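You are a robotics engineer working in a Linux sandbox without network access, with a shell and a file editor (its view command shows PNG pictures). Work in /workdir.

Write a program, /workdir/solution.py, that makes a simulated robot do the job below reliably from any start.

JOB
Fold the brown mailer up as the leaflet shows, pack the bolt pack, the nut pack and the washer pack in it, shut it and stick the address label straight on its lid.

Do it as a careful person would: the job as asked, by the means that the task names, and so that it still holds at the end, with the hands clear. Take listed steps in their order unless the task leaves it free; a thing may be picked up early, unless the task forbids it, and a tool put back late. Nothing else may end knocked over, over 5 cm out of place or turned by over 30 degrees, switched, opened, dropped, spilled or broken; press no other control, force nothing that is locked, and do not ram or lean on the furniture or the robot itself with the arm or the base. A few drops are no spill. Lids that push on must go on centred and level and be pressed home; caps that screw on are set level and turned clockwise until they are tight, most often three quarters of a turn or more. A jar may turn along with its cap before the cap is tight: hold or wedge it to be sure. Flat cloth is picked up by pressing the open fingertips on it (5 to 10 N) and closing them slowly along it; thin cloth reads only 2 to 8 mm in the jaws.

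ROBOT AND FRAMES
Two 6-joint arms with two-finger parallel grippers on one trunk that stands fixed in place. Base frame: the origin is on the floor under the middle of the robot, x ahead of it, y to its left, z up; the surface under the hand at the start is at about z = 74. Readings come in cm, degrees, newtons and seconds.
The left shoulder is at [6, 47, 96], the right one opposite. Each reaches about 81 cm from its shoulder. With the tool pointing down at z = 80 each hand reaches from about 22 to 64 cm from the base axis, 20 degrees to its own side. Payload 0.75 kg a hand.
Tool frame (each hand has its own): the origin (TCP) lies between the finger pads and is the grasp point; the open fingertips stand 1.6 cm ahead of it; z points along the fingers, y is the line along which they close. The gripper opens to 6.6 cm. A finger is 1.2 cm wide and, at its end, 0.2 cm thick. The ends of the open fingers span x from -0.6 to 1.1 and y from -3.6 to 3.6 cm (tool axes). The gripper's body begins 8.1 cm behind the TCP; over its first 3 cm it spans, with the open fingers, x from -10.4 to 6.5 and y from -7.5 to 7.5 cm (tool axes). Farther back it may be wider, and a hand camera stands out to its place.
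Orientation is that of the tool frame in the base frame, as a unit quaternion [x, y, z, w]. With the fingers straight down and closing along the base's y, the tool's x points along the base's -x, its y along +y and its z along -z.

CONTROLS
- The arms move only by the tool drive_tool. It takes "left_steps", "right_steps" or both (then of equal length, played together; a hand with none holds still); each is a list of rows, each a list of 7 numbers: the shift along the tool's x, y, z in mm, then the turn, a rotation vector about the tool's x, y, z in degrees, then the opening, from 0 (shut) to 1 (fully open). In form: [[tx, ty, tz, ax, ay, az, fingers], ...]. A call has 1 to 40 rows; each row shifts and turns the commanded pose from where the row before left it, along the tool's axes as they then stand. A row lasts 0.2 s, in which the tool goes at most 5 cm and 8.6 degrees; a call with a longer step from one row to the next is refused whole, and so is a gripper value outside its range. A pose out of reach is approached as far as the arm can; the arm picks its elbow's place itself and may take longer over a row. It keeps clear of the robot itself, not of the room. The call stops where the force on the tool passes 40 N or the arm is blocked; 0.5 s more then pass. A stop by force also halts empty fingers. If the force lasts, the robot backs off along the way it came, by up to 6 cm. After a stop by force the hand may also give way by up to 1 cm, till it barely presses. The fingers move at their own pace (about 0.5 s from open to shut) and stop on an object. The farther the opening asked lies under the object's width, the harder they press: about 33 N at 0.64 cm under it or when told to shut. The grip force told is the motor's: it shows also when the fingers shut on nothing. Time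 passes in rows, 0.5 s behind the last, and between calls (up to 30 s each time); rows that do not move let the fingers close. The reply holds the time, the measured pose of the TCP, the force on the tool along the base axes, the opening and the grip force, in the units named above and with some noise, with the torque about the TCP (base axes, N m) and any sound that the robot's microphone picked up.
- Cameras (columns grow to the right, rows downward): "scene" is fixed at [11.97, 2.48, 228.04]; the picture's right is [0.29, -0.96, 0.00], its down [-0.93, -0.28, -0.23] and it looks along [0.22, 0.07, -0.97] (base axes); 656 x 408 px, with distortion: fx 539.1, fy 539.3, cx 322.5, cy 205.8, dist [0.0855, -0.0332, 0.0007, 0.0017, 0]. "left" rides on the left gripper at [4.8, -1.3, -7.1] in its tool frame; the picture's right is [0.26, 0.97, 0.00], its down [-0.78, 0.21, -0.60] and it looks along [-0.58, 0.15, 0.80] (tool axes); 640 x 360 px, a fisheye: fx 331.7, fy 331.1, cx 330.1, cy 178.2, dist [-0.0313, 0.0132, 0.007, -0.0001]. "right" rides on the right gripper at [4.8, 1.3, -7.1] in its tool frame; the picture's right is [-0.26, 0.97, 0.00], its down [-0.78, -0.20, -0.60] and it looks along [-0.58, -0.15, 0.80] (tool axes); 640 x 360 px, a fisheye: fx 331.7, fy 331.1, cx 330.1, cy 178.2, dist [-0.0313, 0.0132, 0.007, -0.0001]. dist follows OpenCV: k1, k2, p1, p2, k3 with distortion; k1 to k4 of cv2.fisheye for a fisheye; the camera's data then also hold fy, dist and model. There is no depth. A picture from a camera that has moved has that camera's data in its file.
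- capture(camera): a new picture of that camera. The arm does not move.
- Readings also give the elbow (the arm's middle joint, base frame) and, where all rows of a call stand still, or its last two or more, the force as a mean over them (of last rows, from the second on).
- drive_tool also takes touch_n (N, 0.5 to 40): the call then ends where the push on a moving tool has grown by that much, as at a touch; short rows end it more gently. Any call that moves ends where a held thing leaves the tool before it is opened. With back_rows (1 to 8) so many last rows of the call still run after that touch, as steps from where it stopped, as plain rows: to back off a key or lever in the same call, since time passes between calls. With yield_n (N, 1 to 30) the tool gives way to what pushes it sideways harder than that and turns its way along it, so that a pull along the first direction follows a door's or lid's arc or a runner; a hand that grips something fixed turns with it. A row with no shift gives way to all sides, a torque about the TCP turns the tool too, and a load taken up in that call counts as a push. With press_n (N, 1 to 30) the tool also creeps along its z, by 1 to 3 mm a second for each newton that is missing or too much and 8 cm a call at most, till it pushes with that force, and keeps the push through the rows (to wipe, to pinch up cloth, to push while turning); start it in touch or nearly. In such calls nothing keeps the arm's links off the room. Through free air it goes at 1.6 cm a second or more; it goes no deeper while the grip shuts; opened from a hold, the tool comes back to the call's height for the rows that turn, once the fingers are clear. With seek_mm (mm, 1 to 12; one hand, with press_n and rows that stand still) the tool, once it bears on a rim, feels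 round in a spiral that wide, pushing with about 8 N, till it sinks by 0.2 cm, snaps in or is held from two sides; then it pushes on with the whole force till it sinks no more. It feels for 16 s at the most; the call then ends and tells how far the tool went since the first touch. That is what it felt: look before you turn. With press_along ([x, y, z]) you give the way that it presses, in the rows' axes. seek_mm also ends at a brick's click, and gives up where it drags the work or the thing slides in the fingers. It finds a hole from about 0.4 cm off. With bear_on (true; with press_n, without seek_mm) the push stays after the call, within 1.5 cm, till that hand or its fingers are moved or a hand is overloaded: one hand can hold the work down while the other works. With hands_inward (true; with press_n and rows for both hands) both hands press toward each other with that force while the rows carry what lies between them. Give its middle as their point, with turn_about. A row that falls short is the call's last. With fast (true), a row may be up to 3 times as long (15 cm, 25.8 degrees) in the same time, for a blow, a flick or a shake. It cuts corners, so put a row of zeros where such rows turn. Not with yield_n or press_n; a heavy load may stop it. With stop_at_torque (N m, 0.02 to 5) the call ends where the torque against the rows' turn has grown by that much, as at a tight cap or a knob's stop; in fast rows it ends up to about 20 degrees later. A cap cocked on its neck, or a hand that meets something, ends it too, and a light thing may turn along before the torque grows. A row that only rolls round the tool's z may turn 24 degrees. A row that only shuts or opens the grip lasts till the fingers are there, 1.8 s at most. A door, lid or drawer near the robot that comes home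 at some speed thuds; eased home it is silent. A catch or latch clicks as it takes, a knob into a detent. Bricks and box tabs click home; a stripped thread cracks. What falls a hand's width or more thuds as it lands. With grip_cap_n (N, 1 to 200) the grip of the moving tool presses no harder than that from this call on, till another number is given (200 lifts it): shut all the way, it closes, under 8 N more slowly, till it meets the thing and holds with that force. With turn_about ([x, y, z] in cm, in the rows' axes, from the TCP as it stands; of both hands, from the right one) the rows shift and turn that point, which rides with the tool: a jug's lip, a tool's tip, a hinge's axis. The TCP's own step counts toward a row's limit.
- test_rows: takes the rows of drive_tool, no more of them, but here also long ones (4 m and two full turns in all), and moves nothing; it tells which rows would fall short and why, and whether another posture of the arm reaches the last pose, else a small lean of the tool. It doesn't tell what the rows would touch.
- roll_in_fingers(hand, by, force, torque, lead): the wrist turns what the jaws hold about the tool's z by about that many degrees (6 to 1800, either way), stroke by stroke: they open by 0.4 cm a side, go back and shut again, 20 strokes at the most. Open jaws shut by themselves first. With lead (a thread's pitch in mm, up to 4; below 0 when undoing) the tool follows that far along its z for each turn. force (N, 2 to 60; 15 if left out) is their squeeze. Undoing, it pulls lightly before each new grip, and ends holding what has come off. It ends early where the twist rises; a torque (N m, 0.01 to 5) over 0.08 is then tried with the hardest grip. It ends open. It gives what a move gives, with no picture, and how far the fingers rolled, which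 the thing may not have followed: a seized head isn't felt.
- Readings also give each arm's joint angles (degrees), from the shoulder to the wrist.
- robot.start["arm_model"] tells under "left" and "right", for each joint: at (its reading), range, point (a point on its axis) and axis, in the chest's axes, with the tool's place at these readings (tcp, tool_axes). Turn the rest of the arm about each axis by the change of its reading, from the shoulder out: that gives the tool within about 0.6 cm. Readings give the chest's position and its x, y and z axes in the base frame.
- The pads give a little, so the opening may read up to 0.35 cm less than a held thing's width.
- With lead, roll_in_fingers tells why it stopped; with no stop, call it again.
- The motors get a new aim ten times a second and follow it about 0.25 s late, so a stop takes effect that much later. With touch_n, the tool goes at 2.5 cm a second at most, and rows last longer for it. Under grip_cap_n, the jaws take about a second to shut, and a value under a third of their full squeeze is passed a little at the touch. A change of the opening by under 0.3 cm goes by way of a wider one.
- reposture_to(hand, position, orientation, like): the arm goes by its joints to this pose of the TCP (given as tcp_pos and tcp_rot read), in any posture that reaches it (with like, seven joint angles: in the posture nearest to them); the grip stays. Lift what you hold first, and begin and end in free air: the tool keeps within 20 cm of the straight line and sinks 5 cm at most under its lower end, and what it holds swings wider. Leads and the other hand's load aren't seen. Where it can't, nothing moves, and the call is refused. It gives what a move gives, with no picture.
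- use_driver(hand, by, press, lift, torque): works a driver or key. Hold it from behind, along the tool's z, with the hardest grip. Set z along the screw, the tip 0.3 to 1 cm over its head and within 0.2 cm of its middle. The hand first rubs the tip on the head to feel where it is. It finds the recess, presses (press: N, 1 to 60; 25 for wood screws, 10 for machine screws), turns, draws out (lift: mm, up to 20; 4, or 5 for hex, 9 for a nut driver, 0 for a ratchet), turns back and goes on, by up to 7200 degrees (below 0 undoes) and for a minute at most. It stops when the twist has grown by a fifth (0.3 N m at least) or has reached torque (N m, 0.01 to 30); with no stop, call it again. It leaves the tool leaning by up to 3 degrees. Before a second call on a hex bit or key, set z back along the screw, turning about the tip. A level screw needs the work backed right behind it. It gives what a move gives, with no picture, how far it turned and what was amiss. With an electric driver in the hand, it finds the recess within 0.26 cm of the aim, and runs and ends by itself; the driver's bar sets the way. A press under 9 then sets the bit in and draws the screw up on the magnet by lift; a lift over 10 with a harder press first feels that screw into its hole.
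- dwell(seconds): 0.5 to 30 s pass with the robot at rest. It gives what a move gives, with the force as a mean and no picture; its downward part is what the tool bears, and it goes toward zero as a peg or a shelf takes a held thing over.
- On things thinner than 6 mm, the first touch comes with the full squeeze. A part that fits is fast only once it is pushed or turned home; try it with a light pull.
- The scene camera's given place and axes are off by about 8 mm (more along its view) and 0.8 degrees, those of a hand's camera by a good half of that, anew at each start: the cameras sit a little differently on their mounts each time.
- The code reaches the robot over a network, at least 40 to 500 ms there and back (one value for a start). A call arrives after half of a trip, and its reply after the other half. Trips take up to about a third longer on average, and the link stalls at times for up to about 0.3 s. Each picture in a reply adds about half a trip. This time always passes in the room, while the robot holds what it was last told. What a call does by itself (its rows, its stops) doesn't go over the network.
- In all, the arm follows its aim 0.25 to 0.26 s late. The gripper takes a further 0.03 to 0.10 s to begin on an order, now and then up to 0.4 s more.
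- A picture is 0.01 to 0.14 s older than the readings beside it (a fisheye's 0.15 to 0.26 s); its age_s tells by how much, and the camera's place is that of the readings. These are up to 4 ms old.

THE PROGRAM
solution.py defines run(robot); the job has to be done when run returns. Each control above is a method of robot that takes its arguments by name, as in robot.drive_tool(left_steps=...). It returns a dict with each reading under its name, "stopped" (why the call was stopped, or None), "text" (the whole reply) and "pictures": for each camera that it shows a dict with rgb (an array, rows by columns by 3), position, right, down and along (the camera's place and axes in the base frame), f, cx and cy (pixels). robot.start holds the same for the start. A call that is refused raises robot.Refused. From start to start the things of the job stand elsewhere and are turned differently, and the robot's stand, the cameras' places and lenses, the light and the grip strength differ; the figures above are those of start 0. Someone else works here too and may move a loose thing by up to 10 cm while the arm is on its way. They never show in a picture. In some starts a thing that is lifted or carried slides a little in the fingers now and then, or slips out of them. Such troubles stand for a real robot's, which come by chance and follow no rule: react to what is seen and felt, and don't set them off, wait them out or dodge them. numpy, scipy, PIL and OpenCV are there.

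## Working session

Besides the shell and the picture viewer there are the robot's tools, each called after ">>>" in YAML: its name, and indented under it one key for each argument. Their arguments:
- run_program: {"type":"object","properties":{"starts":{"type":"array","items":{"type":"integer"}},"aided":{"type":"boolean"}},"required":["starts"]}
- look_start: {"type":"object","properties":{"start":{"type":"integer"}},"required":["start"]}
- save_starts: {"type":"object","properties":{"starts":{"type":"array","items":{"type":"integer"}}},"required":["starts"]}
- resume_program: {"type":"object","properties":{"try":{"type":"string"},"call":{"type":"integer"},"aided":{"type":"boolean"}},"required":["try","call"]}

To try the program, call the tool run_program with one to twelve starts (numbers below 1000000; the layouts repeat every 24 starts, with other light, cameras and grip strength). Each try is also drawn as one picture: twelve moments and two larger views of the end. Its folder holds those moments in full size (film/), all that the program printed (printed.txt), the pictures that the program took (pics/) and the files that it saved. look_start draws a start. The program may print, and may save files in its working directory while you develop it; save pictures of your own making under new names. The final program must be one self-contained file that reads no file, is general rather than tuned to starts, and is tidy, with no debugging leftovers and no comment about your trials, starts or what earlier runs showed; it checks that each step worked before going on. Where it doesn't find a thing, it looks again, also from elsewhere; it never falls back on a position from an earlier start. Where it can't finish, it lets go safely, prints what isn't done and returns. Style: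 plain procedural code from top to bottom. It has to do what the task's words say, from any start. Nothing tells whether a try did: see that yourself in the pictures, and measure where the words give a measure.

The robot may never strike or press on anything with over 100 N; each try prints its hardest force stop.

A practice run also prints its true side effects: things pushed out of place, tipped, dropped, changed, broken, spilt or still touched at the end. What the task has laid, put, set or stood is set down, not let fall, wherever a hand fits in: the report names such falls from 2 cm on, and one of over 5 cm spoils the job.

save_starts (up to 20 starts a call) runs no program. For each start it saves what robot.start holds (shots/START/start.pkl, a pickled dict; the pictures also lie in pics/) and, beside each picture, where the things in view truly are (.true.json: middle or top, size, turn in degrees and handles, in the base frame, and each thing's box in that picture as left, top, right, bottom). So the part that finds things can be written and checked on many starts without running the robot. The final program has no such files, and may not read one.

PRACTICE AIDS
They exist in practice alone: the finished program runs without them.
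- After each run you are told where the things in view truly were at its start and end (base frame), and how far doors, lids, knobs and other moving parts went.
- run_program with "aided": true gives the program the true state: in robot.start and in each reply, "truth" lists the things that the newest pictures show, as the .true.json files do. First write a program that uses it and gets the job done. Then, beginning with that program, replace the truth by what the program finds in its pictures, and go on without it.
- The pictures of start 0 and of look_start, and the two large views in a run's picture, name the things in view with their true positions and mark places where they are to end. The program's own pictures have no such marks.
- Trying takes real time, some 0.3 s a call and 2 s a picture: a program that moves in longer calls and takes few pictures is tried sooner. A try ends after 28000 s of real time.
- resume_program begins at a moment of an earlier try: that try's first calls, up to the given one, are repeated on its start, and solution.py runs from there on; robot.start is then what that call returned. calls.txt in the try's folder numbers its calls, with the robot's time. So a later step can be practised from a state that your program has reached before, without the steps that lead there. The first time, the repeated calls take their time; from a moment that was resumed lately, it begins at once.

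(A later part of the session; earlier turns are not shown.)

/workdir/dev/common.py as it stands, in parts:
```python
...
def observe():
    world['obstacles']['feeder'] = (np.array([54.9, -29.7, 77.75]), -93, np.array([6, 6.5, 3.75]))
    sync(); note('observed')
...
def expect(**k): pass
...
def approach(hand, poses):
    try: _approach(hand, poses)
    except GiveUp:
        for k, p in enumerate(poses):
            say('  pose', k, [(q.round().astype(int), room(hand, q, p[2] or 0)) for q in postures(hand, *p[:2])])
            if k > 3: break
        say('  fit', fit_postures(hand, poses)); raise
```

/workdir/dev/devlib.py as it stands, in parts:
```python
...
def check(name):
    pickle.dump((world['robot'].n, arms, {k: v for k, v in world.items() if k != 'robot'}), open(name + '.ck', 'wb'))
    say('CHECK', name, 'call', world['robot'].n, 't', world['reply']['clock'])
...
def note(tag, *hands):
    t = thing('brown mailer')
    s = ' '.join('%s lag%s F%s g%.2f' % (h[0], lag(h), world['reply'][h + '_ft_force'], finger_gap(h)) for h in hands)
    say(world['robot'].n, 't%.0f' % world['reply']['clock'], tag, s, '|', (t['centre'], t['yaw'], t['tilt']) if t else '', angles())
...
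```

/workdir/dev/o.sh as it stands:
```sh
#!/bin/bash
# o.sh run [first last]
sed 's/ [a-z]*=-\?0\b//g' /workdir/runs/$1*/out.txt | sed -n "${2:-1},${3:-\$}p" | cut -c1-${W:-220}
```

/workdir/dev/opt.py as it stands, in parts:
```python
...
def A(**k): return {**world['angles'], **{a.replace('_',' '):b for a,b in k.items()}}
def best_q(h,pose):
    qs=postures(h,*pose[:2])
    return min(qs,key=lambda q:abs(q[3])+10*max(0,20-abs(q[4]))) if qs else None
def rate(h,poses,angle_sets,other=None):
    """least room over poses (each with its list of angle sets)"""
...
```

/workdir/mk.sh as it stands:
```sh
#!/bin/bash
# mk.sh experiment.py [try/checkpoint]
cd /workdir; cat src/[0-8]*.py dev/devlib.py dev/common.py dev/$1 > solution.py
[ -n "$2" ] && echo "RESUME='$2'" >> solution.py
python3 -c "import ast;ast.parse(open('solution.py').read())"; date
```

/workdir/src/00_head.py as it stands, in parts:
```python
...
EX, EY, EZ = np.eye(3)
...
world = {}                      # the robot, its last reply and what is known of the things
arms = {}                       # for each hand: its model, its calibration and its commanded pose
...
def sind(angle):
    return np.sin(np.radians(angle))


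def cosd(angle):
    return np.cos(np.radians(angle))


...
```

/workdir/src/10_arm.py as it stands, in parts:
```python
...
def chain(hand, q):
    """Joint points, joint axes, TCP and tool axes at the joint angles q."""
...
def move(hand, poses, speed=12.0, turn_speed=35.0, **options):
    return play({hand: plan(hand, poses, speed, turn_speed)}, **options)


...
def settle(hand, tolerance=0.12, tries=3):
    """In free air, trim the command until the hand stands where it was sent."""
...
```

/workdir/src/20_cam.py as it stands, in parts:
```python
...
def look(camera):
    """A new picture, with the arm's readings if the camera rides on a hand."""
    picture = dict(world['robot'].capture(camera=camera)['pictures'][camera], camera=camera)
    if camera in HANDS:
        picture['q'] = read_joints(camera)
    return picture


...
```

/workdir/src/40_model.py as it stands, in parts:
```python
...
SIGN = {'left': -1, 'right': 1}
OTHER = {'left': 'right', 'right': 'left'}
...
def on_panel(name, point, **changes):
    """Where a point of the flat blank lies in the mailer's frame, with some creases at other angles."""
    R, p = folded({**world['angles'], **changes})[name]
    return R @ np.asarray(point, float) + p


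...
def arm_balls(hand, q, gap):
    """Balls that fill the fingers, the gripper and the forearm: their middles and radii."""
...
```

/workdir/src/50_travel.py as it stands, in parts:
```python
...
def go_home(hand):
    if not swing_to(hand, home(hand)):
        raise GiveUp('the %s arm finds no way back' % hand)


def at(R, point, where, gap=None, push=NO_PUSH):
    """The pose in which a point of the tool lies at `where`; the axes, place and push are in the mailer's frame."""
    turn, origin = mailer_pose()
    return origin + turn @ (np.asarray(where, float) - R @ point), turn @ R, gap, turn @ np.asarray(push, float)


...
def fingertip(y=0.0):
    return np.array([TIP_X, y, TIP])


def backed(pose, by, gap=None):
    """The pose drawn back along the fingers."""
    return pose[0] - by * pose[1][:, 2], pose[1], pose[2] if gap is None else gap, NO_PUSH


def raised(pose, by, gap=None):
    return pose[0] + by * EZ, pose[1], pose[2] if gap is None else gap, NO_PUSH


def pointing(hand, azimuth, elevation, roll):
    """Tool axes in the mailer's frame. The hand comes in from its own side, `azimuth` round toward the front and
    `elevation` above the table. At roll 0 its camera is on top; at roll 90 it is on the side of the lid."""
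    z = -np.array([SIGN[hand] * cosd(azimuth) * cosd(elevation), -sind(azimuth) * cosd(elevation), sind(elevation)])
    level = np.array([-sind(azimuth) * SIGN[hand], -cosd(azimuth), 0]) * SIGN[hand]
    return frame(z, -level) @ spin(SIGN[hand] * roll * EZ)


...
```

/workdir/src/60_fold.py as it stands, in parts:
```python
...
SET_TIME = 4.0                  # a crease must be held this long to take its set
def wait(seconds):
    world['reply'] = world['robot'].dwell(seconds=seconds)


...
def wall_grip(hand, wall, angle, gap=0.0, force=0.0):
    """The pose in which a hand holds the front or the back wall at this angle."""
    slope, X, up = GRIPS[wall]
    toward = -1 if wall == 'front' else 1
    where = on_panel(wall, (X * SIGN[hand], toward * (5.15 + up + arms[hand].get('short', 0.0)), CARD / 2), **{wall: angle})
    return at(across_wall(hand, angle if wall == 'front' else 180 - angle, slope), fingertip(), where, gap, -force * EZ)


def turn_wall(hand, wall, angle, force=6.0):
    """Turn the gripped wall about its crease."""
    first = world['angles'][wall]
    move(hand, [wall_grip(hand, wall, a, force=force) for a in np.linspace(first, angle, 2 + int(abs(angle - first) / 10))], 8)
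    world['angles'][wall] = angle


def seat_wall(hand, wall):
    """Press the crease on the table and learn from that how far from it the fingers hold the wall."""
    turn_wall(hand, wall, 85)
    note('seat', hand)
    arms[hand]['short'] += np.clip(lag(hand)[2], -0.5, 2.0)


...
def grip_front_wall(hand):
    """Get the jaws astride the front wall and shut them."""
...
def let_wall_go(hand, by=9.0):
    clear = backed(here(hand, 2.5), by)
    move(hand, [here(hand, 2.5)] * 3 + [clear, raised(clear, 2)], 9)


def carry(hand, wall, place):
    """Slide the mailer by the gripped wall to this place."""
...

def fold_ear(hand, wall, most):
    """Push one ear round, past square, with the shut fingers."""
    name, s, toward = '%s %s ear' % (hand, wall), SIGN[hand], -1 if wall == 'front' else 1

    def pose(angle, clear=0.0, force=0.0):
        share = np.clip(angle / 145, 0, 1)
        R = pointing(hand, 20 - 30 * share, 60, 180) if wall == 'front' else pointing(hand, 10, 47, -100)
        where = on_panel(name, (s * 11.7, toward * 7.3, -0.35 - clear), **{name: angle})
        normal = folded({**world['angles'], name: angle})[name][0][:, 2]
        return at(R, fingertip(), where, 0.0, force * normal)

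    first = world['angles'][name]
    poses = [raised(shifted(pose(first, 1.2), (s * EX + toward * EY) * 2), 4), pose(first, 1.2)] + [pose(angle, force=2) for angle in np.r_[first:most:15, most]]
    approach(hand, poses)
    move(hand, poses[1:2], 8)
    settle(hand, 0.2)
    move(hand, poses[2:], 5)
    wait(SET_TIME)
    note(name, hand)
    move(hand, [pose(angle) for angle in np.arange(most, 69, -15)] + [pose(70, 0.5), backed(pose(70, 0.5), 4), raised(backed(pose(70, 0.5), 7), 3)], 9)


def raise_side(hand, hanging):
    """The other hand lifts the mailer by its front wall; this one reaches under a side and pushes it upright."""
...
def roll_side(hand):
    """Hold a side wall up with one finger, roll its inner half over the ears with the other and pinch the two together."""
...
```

View /workdir/start0/pics/000_scene.png

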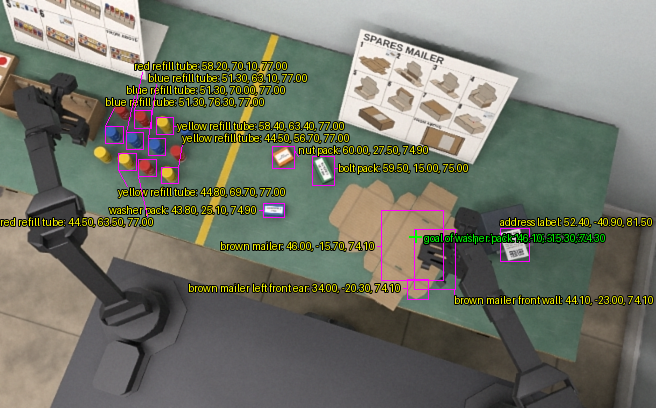

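```bash
cd /workdir; cat > dev/a4.py <<'E'
exec(open('/workdir/dev/opt.py').read())
world['place'][:]=[43,5,-90]
world['angles'].update(front=65,back=125); arms['left']['short']=0
ql=best_q('left',wall_grip('left','back',125)); print(ql)
res=[]
for X in (4,6,7.3):
  for az in (-30,-15,0,15):
    for el in (30,40,50,60):
      for roll in (-100,-60,0,90,180):
        R=pointing('right',az,el,roll)
        angs=(125,140,157,105,88)
        poses=[at(R,fingertip(),on_panel('back',(X,9.3,-0.35),back=a),0.0) for a in angs]
        r,q=rate('right',poses,[[A(back=a)] for a in angs])
        if q is None: continue
        r2,_=rate('right',poses[:1],[[A(back=125)]],(ql,2.5))
        w=np.linalg.norm(chain('right',q)[0][4]-[6,-47,96])
        res.append((min(r[0],r2[0]),X,az,el,roll,r,r2,q.round(),round(w,1)))
for r in sorted(res,key=lambda t:-t[0])[:25]: print(r)
E
python3 dev/a4.py; grep -n "bw=\|back" runs/027_start20/out.txt | cut -c1-200
```

```text
[ 28.14  43.43 111.01 -54.26 -44.26 -17.21]
(0.2, 7.3, -15, 30, -60, (0.2, 'right back ear@4'), (0.6, 'right back ear@0'), array([29., 62., 60., 70., 64.,  7.]), np.float64(55.2))
(0.0, 6, -15, 30, -60, (0.0, 'right wing@4'), (0.5, 'right back ear@0'), array([30., 63., 57., 69., 63.,  9.]), np.float64(55.8))
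(-0.0, 7.3, -15, 40, -60, (-0.0, 'right wing@4'), (1.1, 'right back ear@0'), array([31., 59., 59., 58., 61., 17.]), np.float64(55.4))
(-0.3, 7.3, -15, 30, -100, (-0.3, 'right wing@4'), (0.8, 'right back ear@0'), array([ 29.,  62.,  60.,  69.,  64., -33.]), np.float64(55.2))
(-0.3, 7.3, -15, 50, -60, (-0.3, 'right wing@4'), (1.1, 'right wing@0'), array([34., 58., 56., 45., 60., 28.]), np.float64(56.1))
(-0.4, 7.3, 0, 30, -60, (-0.4, 'right wing@4'), (0.2, 'right back ear@0'), array([31., 54., 78., 84., 48., -1.]), np.float64(50.7))
(-0.6, 6, -15, 30, -100, (-0.6, 'right wing@4'), (0.8, 'right back ear@0'), array([ 30.,  63.,  57.,  69.,  63., -31.]), np.float64(55.9))
(-0.6, 7.3, 0, 30, -100, (-0.6, 'right wing@4'), (0.2, 'right back ear@0'), array([ 31.,  54.,  78.,  84.,  48., -40.]), np.float64(50.7))
(-0.6, 7.3, 15, 30, 180, (-0.6, 'right wing@0'), (-0.6, 'right wing@0'), array([ 35.,  48.,  90., -74., -35.,  48.]), np.float64(46.9))
(-0.6, 7.3, 15, 40, 0, (-0.6, 'right wing@0'), (-0.6, 'right wing@0'), array([  37.,   46.,   86.,  -98.,  -29., -108.]), np.float64(48.0))
(-0.7, 6, -15, 40, -60, (-0.7, 'right wing@3'), (0.7, 'right wing@0'), array([32., 61., 55., 57., 61., 19.]), np.float64(56.1))
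(-0.7, 6, -15, 40, 90, (-0.7, 'right wing@4'), (0.6, 'right wing@0'), array([ 33.,  60.,  57.,  57.,  60., 168.]), np.float64(55.7))
(-0.7, 7.3, -15, 30, 90, (-0.7, 'right wing@4'), (0.3, 'right back ear@0'), array([ 29.,  61.,  62.,  70.,  63., 156.]), np.float64(54.8))
(-0.7, 7.3, -15, 40, -100, (-0.7, 'right wing@4'), (1.2, 'right back ear@0'), array([ 31.,  59.,  59.,  57.,  61., -23.]), np.float64(55.5))
(-0.7, 7.3, -15, 40, 90, (-0.7, 'right wing@4'), (0.8, 'right back ear@0'), array([ 31.,  58.,  61.,  58.,  60., 166.]), np.float64(55.0))
(-0.7, 7.3, 0, 50, 180, (-0.7, 'right wing@3'), (0.3, 'right wing@0'), array([ 36.,  51.,  70.,  48.,  44., -85.]), np.float64(52.8))
(-0.7, 7.3, 15, 30, -60, (-0.7, 'right wing@4'), (-0.2, 'right wing@0'), array([ 35.,  49.,  90., -74., -36., 168.]), np.float64(46.9))
(-0.7, 7.3, 15, 40, 180, (-0.7, 'right wing@3'), (-0.6, 'right wing@0'), array([  37.,   46.,   86.,   81.,   29., -106.]), np.float64(48.3))
(-0.8, 4, -15, 30, -100, (-0.8, 'right wing@4'), (0.5, 'right wing@0'), array([ 32.,  66.,  52.,  68.,  63., -27.]), np.float64(56.9))
(-0.8, 6, -15, 50, 90, (-0.8, 'right wing@4'), (0.7, 'right wing@0'), array([  35.,   59.,   54., -136.,  -60.,   -0.]), np.float64(56.5))
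(-0.8, 6, 0, 30, -100, (-0.8, 'right wing@3'), (0.0, 'right back ear@0'), array([ 32.,  55.,  75.,  83.,  47., -39.]), np.float64(51.4))
(-0.8, 6, 15, 30, -100, (-0.8, 'right wing@3'), (-0.3, 'right wing@0'), array([ 36.,  49.,  87., -75., -34., 130.]), np.float64(47.7))
(-0.8, 6, 15, 30, -60, (-0.8, 'right back ear@4'), (-0.6, 'right wing@0'), array([ 36.,  50.,  87., -74., -34., 169.]), np.float64(47.7))
(-0.8, 6, 15, 40, 0, (-0.8, 'right wing@0'), (-0.8, 'right wing@0'), array([38., 48., 84., 80., 28., 75.]), np.float64(48.8))
(-0.8, 7.3, -15, 30, 180, (-0.8, 'right wing@4'), (0.7, 'right back ear@0'), array([  29.,   61.,   61.,   70.,   64., -113.]), np.float64(55.0))
2:60 t115 astride l lag[ 0.13 -0.05  0.57] F[-13.5, 5.0, 5.4] g0.30 r lag[ 0.1  -0.22 -0.17] F[0.7, 1.0, 1.5] g0.19 | ([41.4, 5.2, 79.0], -94.0, 13) fw=50 bw=23 l=-1 lbe=2 llw=0 low=-1 lwt=-0 liw=-0 r
3:61 t118 gripped l lag[ 0.1  -0.13  0.53] F[-11.4, 4.8, 4.5] g0.22 r lag[ 0.01 -0.09  0.25] F[2.8, 5.2, -7.1] g2.51 | ([42.3, 4.9, 76.9], -92.0, 32) fw=70 bw=8 l=-1 lbe=0 llw=0 low=-0 lwt=-0 liw=-0 r
4:63 t122 observed  | ([42.4, 3.1, 74.4], -93.0, 2) fw=70 bw=56 l=-1 tf=-0 lfe=-0 lbe=0 llw=0 low=0 lwt=-0 liw=-0
5:64 t125 seat l lag[ 0.1   0.36 -0.09] F[8.0, -2.0, -0.5] g0.24 | ([42.7, 2.9, 74.1], -95.0, 0) fw=70 bw=84 l=-1 tf=-0 lfe=-0 lbe=2 llw=0 low=0 lwt=-0 liw=-0
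6:66 t132 set l lag[0.43 0.48 0.17] F[1.7, 2.1, 14.3] g0.22 | ([42.8, 2.8, 74.3], -94.0, 1) fw=70 bw=131 l=-1 tf=-0 lfe=-0 lbe=0 llw=0 low=-0 lwt=-0 liw=0
7:67 t135 back l lag[ 0.06  0.31 -0.05] F[-8.4, 4.3, 10.2] g0.22 | ([42.9, 2.5, 74.4], -93.0, 2) fw=70 bw=83 l=-1 tf=-0 lfe=-0 lbe=1 llw=0 low=2 lwt=-0 liw=0
8:67 t135 observed  | ([42.9, 2.5, 74.4], -93.0, 2) fw=70 bw=83 l=-1 tf=-0 lfe=-0 lbe=1 llw=0 low=2 lwt=-0 liw=0
9:CHECK back call 67 t 135.3
11:70 t140 STOP l lag[ 0.1   0.28 -0.05] F[-0.1, 1.3, 1.1] g0.22 r lag[ 2.23 -4.21  4.32] F[9.8, 4.3, -2.1] g0.00 | ([43.0, 2.4, 74.4], -93.0, 2) bw=83 l=-1 lfe=-0 lbe=0 llw=0 low=2 lwt=-0 liw=0 rbe=0
12:Traceback (most recent call last):
17:    fold_ear('right', 'back', 145); expect(**{'right back ear': 85}); observe(); check('ear1')
```

```bash
cd /workdir; sed -i 's/angs=(125,140,157,105,88)/angs=(125,140,157)/; s/for X in (4,6,7.3)/for X in (3,5)/; s/for el in (30,40,50,60)/for el in (40,50,60,70)/; s/\[:25\]/[:14]/' dev/a4.py; python3 dev/a4.py
```

```text
[ 28.14  43.43 111.01 -54.26 -44.26 -17.21]
(1.9, 5, -30, 50, -100, (1.9, 'lid@0'), (1.9, 'lid@0'), array([ 38.,  64.,  47.,  43.,  69., -19.]), np.float64(57.7))
(1.8, 5, -30, 60, -100, (1.8, 'lid@0'), (1.8, 'lid@0'), array([ 41.,  63.,  44.,  32.,  70., -10.]), np.float64(58.1))
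(1.7, 5, -30, 60, -60, (1.7, 'right wing@0'), (1.7, 'right wing@0'), array([40., 63., 45., 32., 69., 30.]), np.float64(58.0))
(1.6, 5, -30, 50, -60, (1.6, 'right wing@0'), (1.6, 'right wing@0'), array([37., 64., 47., 43., 69., 21.]), np.float64(57.6))
(1.5, 5, -30, 50, 0, (1.5, 'right wing@0'), (1.5, 'right wing@0'), array([37., 64., 48., 43., 69., 81.]), np.float64(57.4))
(1.5, 5, -30, 50, 180, (1.5, 'right wing@0'), (1.5, 'right wing@0'), array([ 38.,  63.,  48.,  43.,  69., -99.]), np.float64(57.5))
(1.5, 5, -30, 60, 0, (1.5, 'lid@0'), (1.5, 'lid@0'), array([40., 63., 46., 32., 69., 89.]), np.float64(57.8))
(1.5, 5, -30, 60, 180, (1.5, 'lid@0'), (1.5, 'lid@0'), array([ 41.,  63.,  46.,  32.,  69., -90.]), np.float64(57.9))
(1.4, 5, -30, 50, 90, (1.4, 'right wing@0'), (1.4, 'right wing@0'), array([  38.,   63.,   50., -137.,  -68.,  -10.]), np.float64(57.2))
(1.4, 5, -30, 60, 90, (1.4, 'lid@0'), (1.4, 'lid@0'), array([  41.,   62.,   47., -148.,  -68.,   -1.]), np.float64(57.6))
(1.4, 5, -30, 70, 0, (1.4, 'lid@0'), (1.4, 'lid@0'), array([44., 63., 41., 21., 72., 98.]), np.float64(58.5))
(1.3, 5, -30, 70, 180, (1.3, 'lid@0'), (1.3, 'lid@0'), array([ 44.,  64.,  40.,  20.,  72., -82.]), np.float64(58.6))
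(1.2, 3, -15, 70, -60, (1.2, 'lid@0'), (1.2, 'lid@0'), array([46., 63., 43., 19., 65., 54.]), np.float64(58.3))
(1.2, 5, -30, 40, 90, (1.2, 'right back ear@0'), (1.2, 'right back ear@0'), array([ 35.,  65.,  50.,  54.,  70., 163.]), np.float64(57.1))
```

```bash
cd /workdir; python3 - <<'E'
s=open('src/60_fold.py').read()
s=s.replace('''def fold_ear(hand, wall, most):''','''def flatten_back(hand, most=158, over=122):
    """Take the back wall over from the hand that grips it, press it nearly flat and hand it back."""
    holder, R = OTHER[hand], pointing(hand, -15, 60, -60)

    def pose(angle, clear=0.0, force=0.0):
        return at(R, fingertip(), on_panel('back', (SIGN[hand] * 5.5, 9.2, -0.3 - clear), back=angle), 0.0,
                  force * np.array([0, -sind(angle), cosd(angle)]))

    arc = np.linspace(over, most, 5)
    turn_wall(holder, 'back', over + 3)
    approach(hand, [raised(backed(pose(over, 1.2), 3), 2), pose(over, 1.2), pose(most)])
    move(hand, [pose(over, 1.2)], 8)
    settle(hand, 0.2)
    move(hand, [pose(over + 3, force=2)], 3)
    clear = backed(wall_grip(holder, 'back', over, 3.0), 9.5)
    move(holder, [wall_grip(holder, 'back', over, 3.0)] * 3 + [clear], 9)
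    note('handed', hand, holder)
    move(hand, [pose(angle, force=3) for angle in arc[1:]], 4)
    wait(SET_TIME)
    note('flat', hand)
    move(hand, [pose(angle, force=1) for angle in arc[::-1]], 4)
    note('up', hand)
    move(holder, [wall_grip(holder, 'back', over, 3.0)] + [wall_grip(holder, 'back', over, 0.0, 6)] * 4, 7)
    move(hand, [pose(over, 1.5), raised(backed(pose(over, 1.5), 8), 4)], 9)
    go_home(hand)
    turn_wall(holder, 'back', 90, 10)
    note('upright', holder)


def fold_ear(hand, wall, most):''')
open('src/60_fold.py','w').write(s)
E
cat > dev/e17.py <<'E'
def main(robot):
    observe(); carry('left', 'back', np.array([43, 3, -90.])); observe()
    flatten_back('right'); observe()
    carry('left', 'back', np.array([43.5, 5, -90.])); turn_wall('left', 'back', 89, 10); observe(); check('flat')
    fold_ear('right', 'back', 145); expect(**{'right back ear': 85}); observe(); check('ear1')
    let_wall_go('left'); observe(); grip_front_wall('left'); seat_wall('left', 'front'); turn_wall('left', 'front', 90, 10); observe(); check('held')
    fold_ear('right', 'front', 145); expect(**{'right front ear': 85}); observe(); check('ears')
    raise_side('right', 58); expect(**{'right outer': 50}); observe(); check('side')
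    roll_side('right'); observe(); look('right')
E
./mk.sh e17.py 027_start20/back
```

```text
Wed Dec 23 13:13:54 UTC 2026
```

>>> resume_program:
  try: "027_start20"
  call: 67
  aided: true

```text
start 20: the program ran to its end; ended at 175 s after 19 calls; force stops 1, the hardest at 51 N; side effects: sp box left back ear is still touched; sp label feed is still touched; picture: runs/030_start20/film.png
truly, at the start (base frame, cm): brown mailer middle [40.9, -0.7, 74.1], turned -88.0 degrees; bolt pack middle [57.6, 14.9, 75.0], turned 19.0 degrees; brown mailer inside top [41.3, -0.7, 74.3], turned -88.0 degrees; nut pack middle [45.2, 23.0, 74.9], turned 88.0 degrees; washer pack middle [64.6, 41.4, 74.9], turned 117.0 degrees; address label middle [50.4, -29.4, 81.5], turned -93.0 degrees; brown mailer right front ear middle [33.7, -11.4, 74.1], turned to -0.0 degrees (shut 90.0, open 0.0); brown mailer front wall middle [33.3, -0.9, 74.1], turned to 0.0 degrees (shut 90.0, open 0.0); brown mailer left front ear middle [33.1, 9.5, 74.1], turned to -0.0 degrees (shut 90.0, open 0.0); brown mailer right outer wall middle [41.2, -11.8, 74.1], turned to -0.0 degrees (shut 90.0, open 0.0); brown mailer left inner wall middle [40.4, 16.0, 74.1], turned to 0.0 degrees (shut 90.0, open 0.0); brown mailer left wall top middle [40.5, 13.2, 74.1], turned to -0.0 degrees (shut 90.0, open 0.0); brown mailer right wall top middle [41.3, -14.6, 74.1], turned to -0.0 degrees (shut 90.0, open 0.0); brown mailer left outer wall middle [40.6, 10.4, 74.1], turned to -0.0 degrees (shut 90.0, open 0.0); brown mailer right inner wall middle [41.3, -17.4, 74.1], turned to 0.0 degrees (shut 90.0, open 0.0); brown mailer right back ear middle [48.7, -11.0, 74.1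], turned to 0.0 degrees (shut 90.0, open 0.0)
truly, at the end (base frame, cm): brown mailer middle [43.7, 0.3, 74.6], turned -84.0 degrees; bolt pack middle [57.7, 18.6, 75.0], turned -1.0 degrees; brown mailer inside top [44.1, 0.3, 74.7], turned -84.0 degrees; nut pack middle [45.3, 27.0, 74.9], turned 91.0 degrees; washer pack middle [64.6, 41.4, 74.9], turned 117.0 degrees; address label middle [50.4, -29.4, 81.5], turned -93.0 degrees; brown mailer left back ear middle [48.1, 11.3, 76.4], turned to -6.2 degrees (shut 90.0, open 0.0); brown mailer left outer wall middle [42.6, 11.3, 74.1], turned to 2.7 degrees (shut 90.0, open 0.0); brown mailer left wall top middle [42.4, 14.1, 74.2], turned to 1.2 degrees (shut 90.0, open 0.0); brown mailer left lid wing middle [48.1, 10.5, 84.2], turned to 0.1 degrees (shut 90.0, open 0.0); brown mailer right back ear middle [49.9, -9.5, 77.4], turned to 0.4 degrees (shut 90.0, open 0.0); brown mailer left inner wall middle [42.1, 16.9, 74.2], turned to 0.1 degrees (shut 90.0, open 0.0); brown mailer right lid wing middle [49.9, -7.9, 85.1], turned to 0.7 degrees (shut 90.0, open 0.0); brown mailer right wall top middle [45.1, -13.6, 75.2], turned to 0.0 degrees (shut 90.0, open 0.0); brown mailer right inner wall middle [45.4, -16.3, 75.3], turned to -0.0 degrees (shut 90.0, open 0.0); brown mailer left front ear middle [36.7, 10.2, 76.3], turned to -0.3 degrees (shut 90.0, open 0.0)
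truly, parts that move: brown mailer right front ear turns from 90 (shut) to 0 (open) degrees: -0 at the start, -0 to -0 on the way, -0 at the end; brown mailer front wall turns from 90 (shut) to 0 (open) degrees: 0 at the start, 0 to 69.7 on the way, 69.7 at the end; brown mailer left front ear turns from 90 (shut) to 0 (open) degrees: -0 at the start, -0.4 to -0 on the way, -0.3 at the end; brown mailer right outer wall turns from 90 (shut) to 0 (open) degrees: -0 at the start, -0.1 to -0 on the way, -0.1 at the end; brown mailer left inner wall turns from 90 (shut) to 0 (open) degrees: 0 at the start, 0 to 0.1 on the way, 0.1 at the end; brown mailer left wall top turns from 90 (shut) to 0 (open) degrees: -0 at the start, -0.1 to 1.8 on the way, 1.2 at the end; brown mailer right wall top turns from 90 (shut) to 0 (open) degrees: -0 at the start, -0 to -0 on the way, 0 at the end; brown mailer left outer wall turns from 90 (shut) to 0 (open) degrees: -0 at the start, -0 to 2.7 on the way, 2.7 at the end
.py", line 1049, in f
    if r.get('stopped') and not world.get('tolerate'): world['reply'] = r; note('STOP', *HANDS); raise GiveUp('force stop')
                                                                                                 ^^^^^^^^^^^^^^^^^^^^^^^^^^
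<run_path>.GiveUp: force stop
```

```bash
cd /workdir; dev/o.sh 030
```

```text
67 t135 observed  | ([42.9, 2.5, 74.4], -93.0, 2) fw=70 bw=83 l=-1 lbe=1 low=2
68 t137 observed  | ([43.0, 2.0, 74.4], -90.0, 2) fw=70 bw=84 l=-1 low=2
75 t149 handed r lag[-0.63  0.55 -0.24] F[9.3, 6.1, -3.1] g0.00 l lag[-0.03 -0.05 -0.04] F[5.9, -2.9, -6.2] g2.97 | ([37.6, 2.7, 74.1], -113.0, 0) bw=83 l=1 lbe=1 low=1 rlw=1
77 t155 flat r lag[-0.66  0.21 -0.69] F[7.7, 4.4, -3.9] g0.00 | ([36.5, 3.1, 74.1], -119.0, 0) bw=79 l=1 lbe=1 low=1 rlw=1
78 t157 up r lag[-0.54  0.44 -0.05] F[-10.8, -7.9, 1.9] g0.00 | ([36.4, 3.2, 74.1], -120.0, 0) bw=74 l=1 lbe=1 low=1 rlw=1
82 t166 upright l lag[-0.58 -0.05 -0.48] F[-8.0, 4.0, 11.9] g0.19 | ([42.4, -2.2, 74.5], -93.0, 3) fw=70 bw=91 lbe=2 low=3 lwt=1
82 t166 observed  | ([42.4, -2.2, 74.5], -93.0, 3) fw=70 bw=91 lbe=2 low=3 lwt=1
84 t171 observed  | ([43.7, 0.3, 74.5], -85.0, 3) fw=70 bw=89 lbe=-6 low=3 lwt=1
CHECK flat call 84 t 171.0
   >> 86 ['stopped in row 4 (right hand): the force on the tool passed its limit at 51 N (the readings are from after the stop); the commanded pose is now the measured one']
86 t175 STOP l lag[-0.36  0.26 -0.47] F[0.4, 1.0, 1.0] g0.19 r lag[ 2.64 -1.68  4.04] F[-0.5, -0.2, 2.2] g0.00 | ([43.7, 0.3, 74.6], -84.0, 3) lbe=-6 low=3 lwt=1 rlw=1
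Traceback (most recent call last):
  File "solution.py", line 1083, in run
    try: main(px)
         ~~~~^^^^
  File "solution.py", line 1158, in main
    fold_ear('right', 'back', 145); expect(**{'right back ear': 85}); observe(); check('ear1')
    ~~~~~~~~^^^^^^^^^^^^^^^^^^^^^^
  File "solution.py", line 975, in fold_ear
    move(hand, poses[1:2], 8)
    ~~~~^^^^^^^^^^^^^^^^^^^^^
  File "solution.py", line 252, in move
    return play({hand: plan(hand, poses, speed, turn_speed)}, **options)
  File "solution.py", line 220, in play
    world['reply'] = world['robot'].drive_tool(**steps, **options)
                     ~~~~~~~~~~~~~~~~~~~~~~~~~^^^^^^^^^^^^^^^^^^^^
  File "solution.py", line 1049, in f
    if r.get('stopped') and not world.get('tolerate'): world['reply'] = r; note('STOP', *HANDS); raise GiveUp('force stop')
                                                                                                 ^^^^^^^^^^^^^^^^^^^^^^^^^^
<run_path>.GiveUp: force stop
```

```bash
cd /workdir; python3 - <<'E'
s=open('src/60_fold.py').read()
a=s.index('def flatten_back'); b=s.index('def fold_ear')
s=s[:a]+'''def flatten_back(hand, most=158, over=134):
    """Take the back wall over from the hand that grips it, press it nearly flat and hand it back."""
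    holder, R = OTHER[hand], pointing(hand, -15, 65, -60)

    def pose(angle, clear=0.0, force=0.0):
        return at(R, fingertip(), on_panel('back', (SIGN[hand] * 4.0, 9.2, -0.3 - clear), back=angle), 0.0, -force * EZ)

    arc = np.linspace(over, most, 5)
    turn_wall(holder, 'back', over)
    approach(hand, [raised(backed(pose(over, 1.2), 3), 2), pose(over, 1.2), pose(most)])
    move(hand, [pose(over, 1.2)], 8)
    settle(hand, 0.2)
    move(hand, [pose(over, force=5)], 3)
    note('on', hand, holder)
    move(holder, [wall_grip(holder, 'back', over - 2, 1.8)] * 3)
    note('open', hand, holder)
    move(holder, [backed(wall_grip(holder, 'back', over - 2, 1.8), 9.5)], 9)
    note('handed', hand, holder)
    move(hand, [pose(angle, force=5) for angle in arc[1:]], 4)
    wait(SET_TIME)
    note('flat', hand)
    move(hand, [pose(angle, force=1) for angle in arc[::-1]], 4)
    note('up', hand)
    move(holder, [wall_grip(holder, 'back', over - 2, 2.4)] + [wall_grip(holder, 'back', over - 2, 0.0, 6)] * 4, 7)
    note('regripped', hand, holder)
    move(hand, [pose(over, 1.5), raised(backed(pose(over, 1.5), 8), 4)], 9)
    go_home(hand)
    turn_wall(holder, 'back', 90, 10)
    note('upright', holder)


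'''+s[b:]
open('src/60_fold.py','w').write(s)
E
cat > dev/e17.py <<'E'
def main(robot):
    observe(); carry('left', 'back', np.array([43, 3, -90.])); observe()
    flatten_back('right'); observe()
    if abs(world['place'][2] + 90) > 8: return
    carry('left', 'back', np.array([43.5, 5.5, -90.])); turn_wall('left', 'back', 89, 10); observe(); check('flat')
    fold_ear('right', 'back', 145); expect(**{'right back ear': 85}); observe(); check('ear1')
    let_wall_go('left'); observe(); grip_front_wall('left'); seat_wall('left', 'front'); turn_wall('left', 'front', 90, 10); observe(); check('held')
    fold_ear('right', 'front', 145); expect(**{'right front ear': 85}); observe(); check('ears')
    raise_side('right', 58); expect(**{'right outer': 50}); observe(); check('side')
    roll_side('right'); observe(); look('right')
E
./mk.sh e17.py 027_start20/back
```

```text
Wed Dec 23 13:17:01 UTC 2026
```

>>> resume_program:
  try: "027_start20"
  call: 67
  aided: true

```text
start 20: the program ran to its end; ended at 178 s after 22 calls; force stops 1, the hardest at 49 N; side effects: sp box left back ear is still touched; sp label feed is still touched; picture: runs/031_start20/film.png
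truly, at the start (base frame, cm): brown mailer middle [40.9, -0.7, 74.1], turned -88.0 degrees; bolt pack middle [57.6, 14.9, 75.0], turned 19.0 degrees; brown mailer inside top [41.3, -0.7, 74.3], turned -88.0 degrees; nut pack middle [45.2, 23.0, 74.9], turned 88.0 degrees; washer pack middle [64.6, 41.4, 74.9], turned 117.0 degrees; address label middle [50.4, -29.4, 81.5], turned -93.0 degrees; brown mailer right front ear middle [33.7, -11.4, 74.1], turned to -0.0 degrees (shut 90.0, open 0.0); brown mailer front wall middle [33.3, -0.9, 74.1], turned to 0.0 degrees (shut 90.0, open 0.0); brown mailer left front ear middle [33.1, 9.5, 74.1], turned to -0.0 degrees (shut 90.0, open 0.0); brown mailer right outer wall middle [41.2, -11.8, 74.1], turned to -0.0 degrees (shut 90.0, open 0.0); brown mailer left inner wall middle [40.4, 16.0, 74.1], turned to 0.0 degrees (shut 90.0, open 0.0); brown mailer left wall top middle [40.5, 13.2, 74.1], turned to -0.0 degrees (shut 90.0, open 0.0); brown mailer right wall top middle [41.3, -14.6, 74.1], turned to -0.0 degrees (shut 90.0, open 0.0); brown mailer left outer wall middle [40.6, 10.4, 74.1], turned to -0.0 degrees (shut 90.0, open 0.0); brown mailer right inner wall middle [41.3, -17.4, 74.1], turned to 0.0 degrees (shut 90.0, open 0.0); brown mailer right back ear middle [48.7, -11.0, 74.1], turned to 0.0 degrees (shut 90.0, open 0.0)
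truly, at the end (base frame, cm): brown mailer middle [44.8, -0.2, 74.6], turned -80.0 degrees; bolt pack middle [57.7, 18.6, 75.0], turned -1.0 degrees; brown mailer inside top [45.2, -0.1, 74.7], turned -80.0 degrees; nut pack middle [45.3, 27.0, 74.9], turned 91.0 degrees; washer pack middle [64.6, 41.4, 74.9], turned 117.0 degrees; address label middle [50.4, -29.4, 81.5], turned -93.0 degrees; brown mailer left back ear middle [48.5, 11.1, 76.4], turned to -9.6 degrees (shut 90.0, open 0.0); brown mailer left lid wing middle [48.4, 10.3, 84.2], turned to 0.1 degrees (shut 90.0, open 0.0); brown mailer right back ear middle [51.7, -9.5, 77.5], turned to -0.5 degrees (shut 90.0, open 0.0); brown mailer left outer wall middle [43.0, 10.7, 74.1], turned to 2.8 degrees (shut 90.0, open 0.0); brown mailer left wall top middle [42.5, 13.5, 74.2], turned to 1.4 degrees (shut 90.0, open 0.0); brown mailer right lid wing middle [51.4, -7.9, 85.1], turned to 0.7 degrees (shut 90.0, open 0.0); brown mailer left inner wall middle [42.1, 16.2, 74.2], turned to 0.2 degrees (shut 90.0, open 0.0); brown mailer right inner wall middle [47.6, -16.6, 75.6], turned to 1.0 degrees (shut 90.0, open 0.0); brown mailer right wall top middle [47.2, -13.9, 75.4], turned to 0.9 degrees (shut 90.0, open 0.0); brown mailer back wall middle [49.9, 0.8, 77.1], turned to 89.5 degrees (shut 90.0, open 0.0)
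truly, parts that move: brown mailer right front ear turns from 90 (shut) to 0 (open) degrees: -0 at the start, -0 to -0 on the way, -0 at the end; brown mailer front wall turns from 90 (shut) to 0 (open) degrees: 0 at the start, 0 to 69.7 on the way, 60.4 at the end; brown mailer left front ear turns from 90 (shut) to 0 (open) degrees: -0 at the start, -4.6 to 0.7 on the way, -1.1 at the end; brown mailer right outer wall turns from 90 (shut) to 0 (open) degrees: -0 at the start, -0 to 0.8 on the way, 0.7 at the end; brown mailer left inner wall turns from 90 (shut) to 0 (open) degrees: 0 at the start, 0 to 2.8 on the way, 0.2 at the end; brown mailer left wall top turns from 90 (shut) to 0 (open) degrees: -0 at the start, -0.7 to 1.4 on the way, 1.4 at the end; brown mailer right wall top turns from 90 (shut) to 0 (open) degrees: -0 at the start, -0 to 0.9 on the way, 0.9 at the end; brown mailer left outer wall turns from 90 (shut) to 0 (open) degrees: -0 at the start, -3.6 to 7.1 on the way, 2.8 at the end
.py", line 1051, in f
    if r.get('stopped') and not world.get('tolerate'): world['reply'] = r; note('STOP', *HANDS); raise GiveUp('force stop')
                                                                                                 ^^^^^^^^^^^^^^^^^^^^^^^^^^
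<run_path>.GiveUp: force stop
```

```bash
cd /workdir; dev/o.sh 031
```

```text
67 t135 observed  | ([42.9, 2.5, 74.4], -93.0, 2) fw=70 bw=83 l=-1 lbe=1 low=2
68 t137 observed  | ([43.0, 2.0, 74.4], -90.0, 2) fw=70 bw=84 l=-1 low=2
75 t148 on r lag[ 0.6  -0.19  0.23] F[13.0, 8.8, 1.6] g0.00 l lag[0.5  0.48 0.67] F[0.4, 5.0, 20.0] g0.22 | ([43.6, 1.5, 74.5], -90.0, 3) bw=132 l=-1 lbe=1 low=-4 liw=3 rbe=-1 rlw=1 row=1
76 t150 open r lag[-0.05 -0.17 -0.12] F[4.0, 3.3, 0.5] g0.00 l lag[0.37 0.09 0.48] F[-2.5, 1.4, -3.1] g1.78 | ([40.5, 0.8, 74.2], -101.0, 0) bw=104 l=1 lfe=1 lbe=2 rbe=-1 rlw=1
77 t151 handed r lag[-0.09 -0.18 -0.15] F[2.9, 2.5, 0.5] g0.00 l lag[ 0.09 -0.23  0.08] F[3.8, -2.8, -6.0] g1.78 | ([36.7, 4.6, 74.1], -104.0, 0) bw=84 l=1 lfe=1 lbe=1 rbe=-1 rlw=1
79 t157 flat r lag[-0.38 -0.36 -0.83] F[7.8, 5.2, -2.5] g0.00 | ([35.6, 4.9, 74.1], -111.0, 0) bw=80 l=1 lfe=1 lbe=1 rbe=-1 rlw=1
80 t159 up r lag[-0.41  0.21 -0.25] F[-10.9, -10.6, 1.3] g0.00 | ([35.5, 4.9, 74.1], -111.0, 0) bw=78 l=1 lfe=1 lbe=1 rbe=-1 rlw=1
81 t162 regripped r lag[-0.25  0.07 -0.19] F[-10.3, -8.7, 1.9] g0.00 l lag[0.78 0.05 1.31] F[-7.0, 7.6, 20.8] g1.49 | ([37.0, 2.2, 75.3], -120.0, 7) bw=90 lfe=-4 lbe=-12 low=7 rbe=-1 rlw=1
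84 t169 upright l lag[ 0.14 -0.34  0.9 ] F[-6.4, 2.7, 19.1] g0.30 | ([43.1, -2.9, 75.2], -89.0, 6) fw=60 bw=85 lfe=-3 lbe=-7 low=6 rlw=1
84 t169 observed  | ([43.1, -2.9, 75.2], -89.0, 6) fw=60 bw=85 lfe=-3 lbe=-7 low=6 rlw=1
86 t174 observed  | ([44.9, -0.2, 74.6], -80.0, 3) fw=60 bw=89 lfe=-1 lbe=-10 low=3 lwt=1
CHECK flat call 86 t 173.9
   >> 89 ['stopped in row 2 (right hand): the force on the tool passed its limit at 49 N (the readings are from after the stop); the commanded pose is now the measured one']
89 t178 STOP l lag[ 0.02 -0.61  1.09] F[0.5, 0.5, 1.0] g0.19 r lag[ 2.63 -1.54  3.94] F[-3.7, -1.2, 0.8] g0.00 | ([44.8, -0.2, 74.6], -80.0, 3) bw=90 lbe=-10 low=3 lwt=1 rlw=1 rwt=1 riw=1
Traceback (most recent call last):
  File "solution.py", line 1085, in run
    try: main(px)
         ~~~~^^^^
  File "solution.py", line 1161, in main
    fold_ear('right', 'back', 145); expect(**{'right back ear': 85}); observe(); check('ear1')
    ~~~~~~~~^^^^^^^^^^^^^^^^^^^^^^
  File "solution.py", line 978, in fold_ear
    settle(hand, 0.2)
    ~~~~~~^^^^^^^^^^^
  File "solution.py", line 270, in settle
    play({hand: [standing(hand)] * 2})
    ~~~~^^^^^^^^^^^^^^^^^^^^^^^^^^^^^^
  File "solution.py", line 220, in play
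    world['reply'] = world['robot'].drive_tool(**steps, **options)
                     ~~~~~~~~~~~~~~~~~~~~~~~~~^^^^^^^^^^^^^^^^^^^^
  File "solution.py", line 1051, in f
    if r.get('stopped') and not world.get('tolerate'): world['reply'] = r; note('STOP', *HANDS); raise GiveUp('force stop')
                                                                                                 ^^^^^^^^^^^^^^^^^^^^^^^^^^
<run_path>.GiveUp: force stop
```

```bash
cd /workdir; cat > dev/a4.py <<'E'
exec(open('/workdir/dev/opt.py').read())
world['place'][:]=[43,5,-90]
world['angles'].update(front=65,back=90); arms['left']['short']=0
ql=best_q('left',wall_grip('left','back',90)); print(ql)
res=[]
for X in (2,5):
  for az in (20,40,60):
    for el in (35,45,55):
      for roll in (-100,-60,0,90,180):
        R=pointing('right',az,el,roll)
        angs=(60,90,125,162)
        poses=[at(R,fingertip(),on_panel('front',(X,-9.3,-0.35-(a==60)*1.2),front=a),0.0) for a in angs]
        r,q=rate('right',poses,[[A(front=a)] for a in angs],(ql,0))
        if q is None: continue
        c,rr=arm_balls('right',best_q('right',poses[0]),0); m,y,hf=world['obstacles']['trunk']; tr=np.min(np.linalg.norm(np.maximum(np.abs(c-m)-hf,0),axis=1)-rr)
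        res.append((r[0],X,az,el,roll,r,q.round(),round(tr,1)))
for r in sorted(res,key=lambda t:-t[0])[:25]: print(r)
E
python3 dev/a4.py
```

```text
[  22.98   47.25   91.71   79.78   49.98 -127.93]
(2.2, 2, 60, 45, 90, (2.2, 'front@0'), array([ 62.,  48.,  86., -75.,  23.,   7.]), np.float64(3.7))
(2.2, 5, 60, 45, 90, (2.2, 'front@0'), array([ 61.,  44.,  94., -86.,  21.,  18.]), np.float64(3.7))
(2.1, 2, 60, 45, 0, (2.1, 'front@0'), array([ 62.,  47.,  86., -76.,  23., -81.]), np.float64(2.1))
(2.1, 5, 60, 45, 0, (2.1, 'front@0'), array([ 60.,  44.,  94., -88.,  21., -70.]), np.float64(2.1))
(2.0, 2, 60, 45, 180, (2.0, 'front@0'), array([ 62.,  47.,  86., -74.,  23.,  97.]), np.float64(5.5))
(2.0, 2, 60, 55, 90, (2.0, 'front@0'), array([ 61.,  48.,  78., -39.,  28., -29.]), np.float64(5.7))
(2.0, 5, 60, 45, 180, (2.0, 'front@0'), array([ 60.,  44.,  94., -85.,  21., 107.]), np.float64(5.5))
(2.0, 5, 60, 55, 90, (2.0, 'front@0'), array([ 59.,  44.,  87., -44.,  24., -25.]), np.float64(5.7))
(1.9, 2, 60, 35, 180, (1.9, 'table@3'), array([ 64.,  49.,  91.,  72., -28., -49.]), np.float64(2.3))
(1.9, 2, 60, 45, -60, (1.9, 'front@0'), array([  62.,   47.,   87.,  -76.,   23., -141.]), np.float64(5.2))
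(1.9, 2, 60, 55, -100, (1.9, 'front@0'), array([ 60.,  48.,  79., -39.,  27., 141.]), np.float64(7.2))
(1.9, 2, 60, 55, 0, (1.9, 'front@0'), array([  61.,   48.,   79.,  -40.,   27., -118.]), np.float64(2.8))
(1.9, 5, 60, 35, 180, (1.9, 'table@3'), array([ 62.,  46.,  98.,  63., -29., -40.]), np.float64(2.3))
(1.9, 5, 60, 45, -60, (1.9, 'front@0'), array([  60.,   44.,   94.,  -88.,   21., -130.]), np.float64(5.2))
(1.9, 5, 60, 55, -100, (1.9, 'front@0'), array([ 58.,  44.,  87., -44.,  23., 145.]), np.float64(7.2))
(1.9, 5, 60, 55, 0, (1.9, 'front@0'), array([  59.,   44.,   87.,  -45.,   23., -114.]), np.float64(2.8))
(1.8, 2, 60, 55, 180, (1.8, 'front@0'), array([ 60.,  48.,  78., -38.,  28.,  60.]), np.float64(6.9))
(1.8, 5, 60, 55, 180, (1.8, 'front@0'), array([ 59.,  44.,  86., -43.,  24.,  64.]), np.float64(6.9))
(1.7, 2, 40, 45, 90, (1.7, 'front@1'), array([  56.,   45.,   91.,   75.,   -5., -161.]), np.float64(3.6))
(1.7, 2, 40, 55, 90, (1.7, 'front@0'), array([ 56.,  46.,  83., -12.,  17., -73.]), np.float64(5.3))
(1.7, 5, 40, 45, 90, (1.7, 'front@1'), array([  54.,   42.,   98.,   30.,   -6., -117.]), np.float64(3.6))
(1.7, 5, 40, 55, 90, (1.7, 'front@0'), array([ 54.,  42.,  91., -11.,  12., -76.]), np.float64(5.3))
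(1.5, 2, 40, 35, 90, (1.5, 'table@3'), array([  57.,   46.,   97.,   17.,  -19., -103.]), np.float64(2.1))
(1.5, 2, 60, 35, -100, (1.5, 'table@3'), array([ 63.,  49.,  91.,  71., -28.,  32.]), np.float64(2.2))
(1.5, 2, 60, 35, -60, (1.5, 'front@3'), array([ 64.,  49.,  91.,  71., -29.,  72.]), np.float64(2.0))
```

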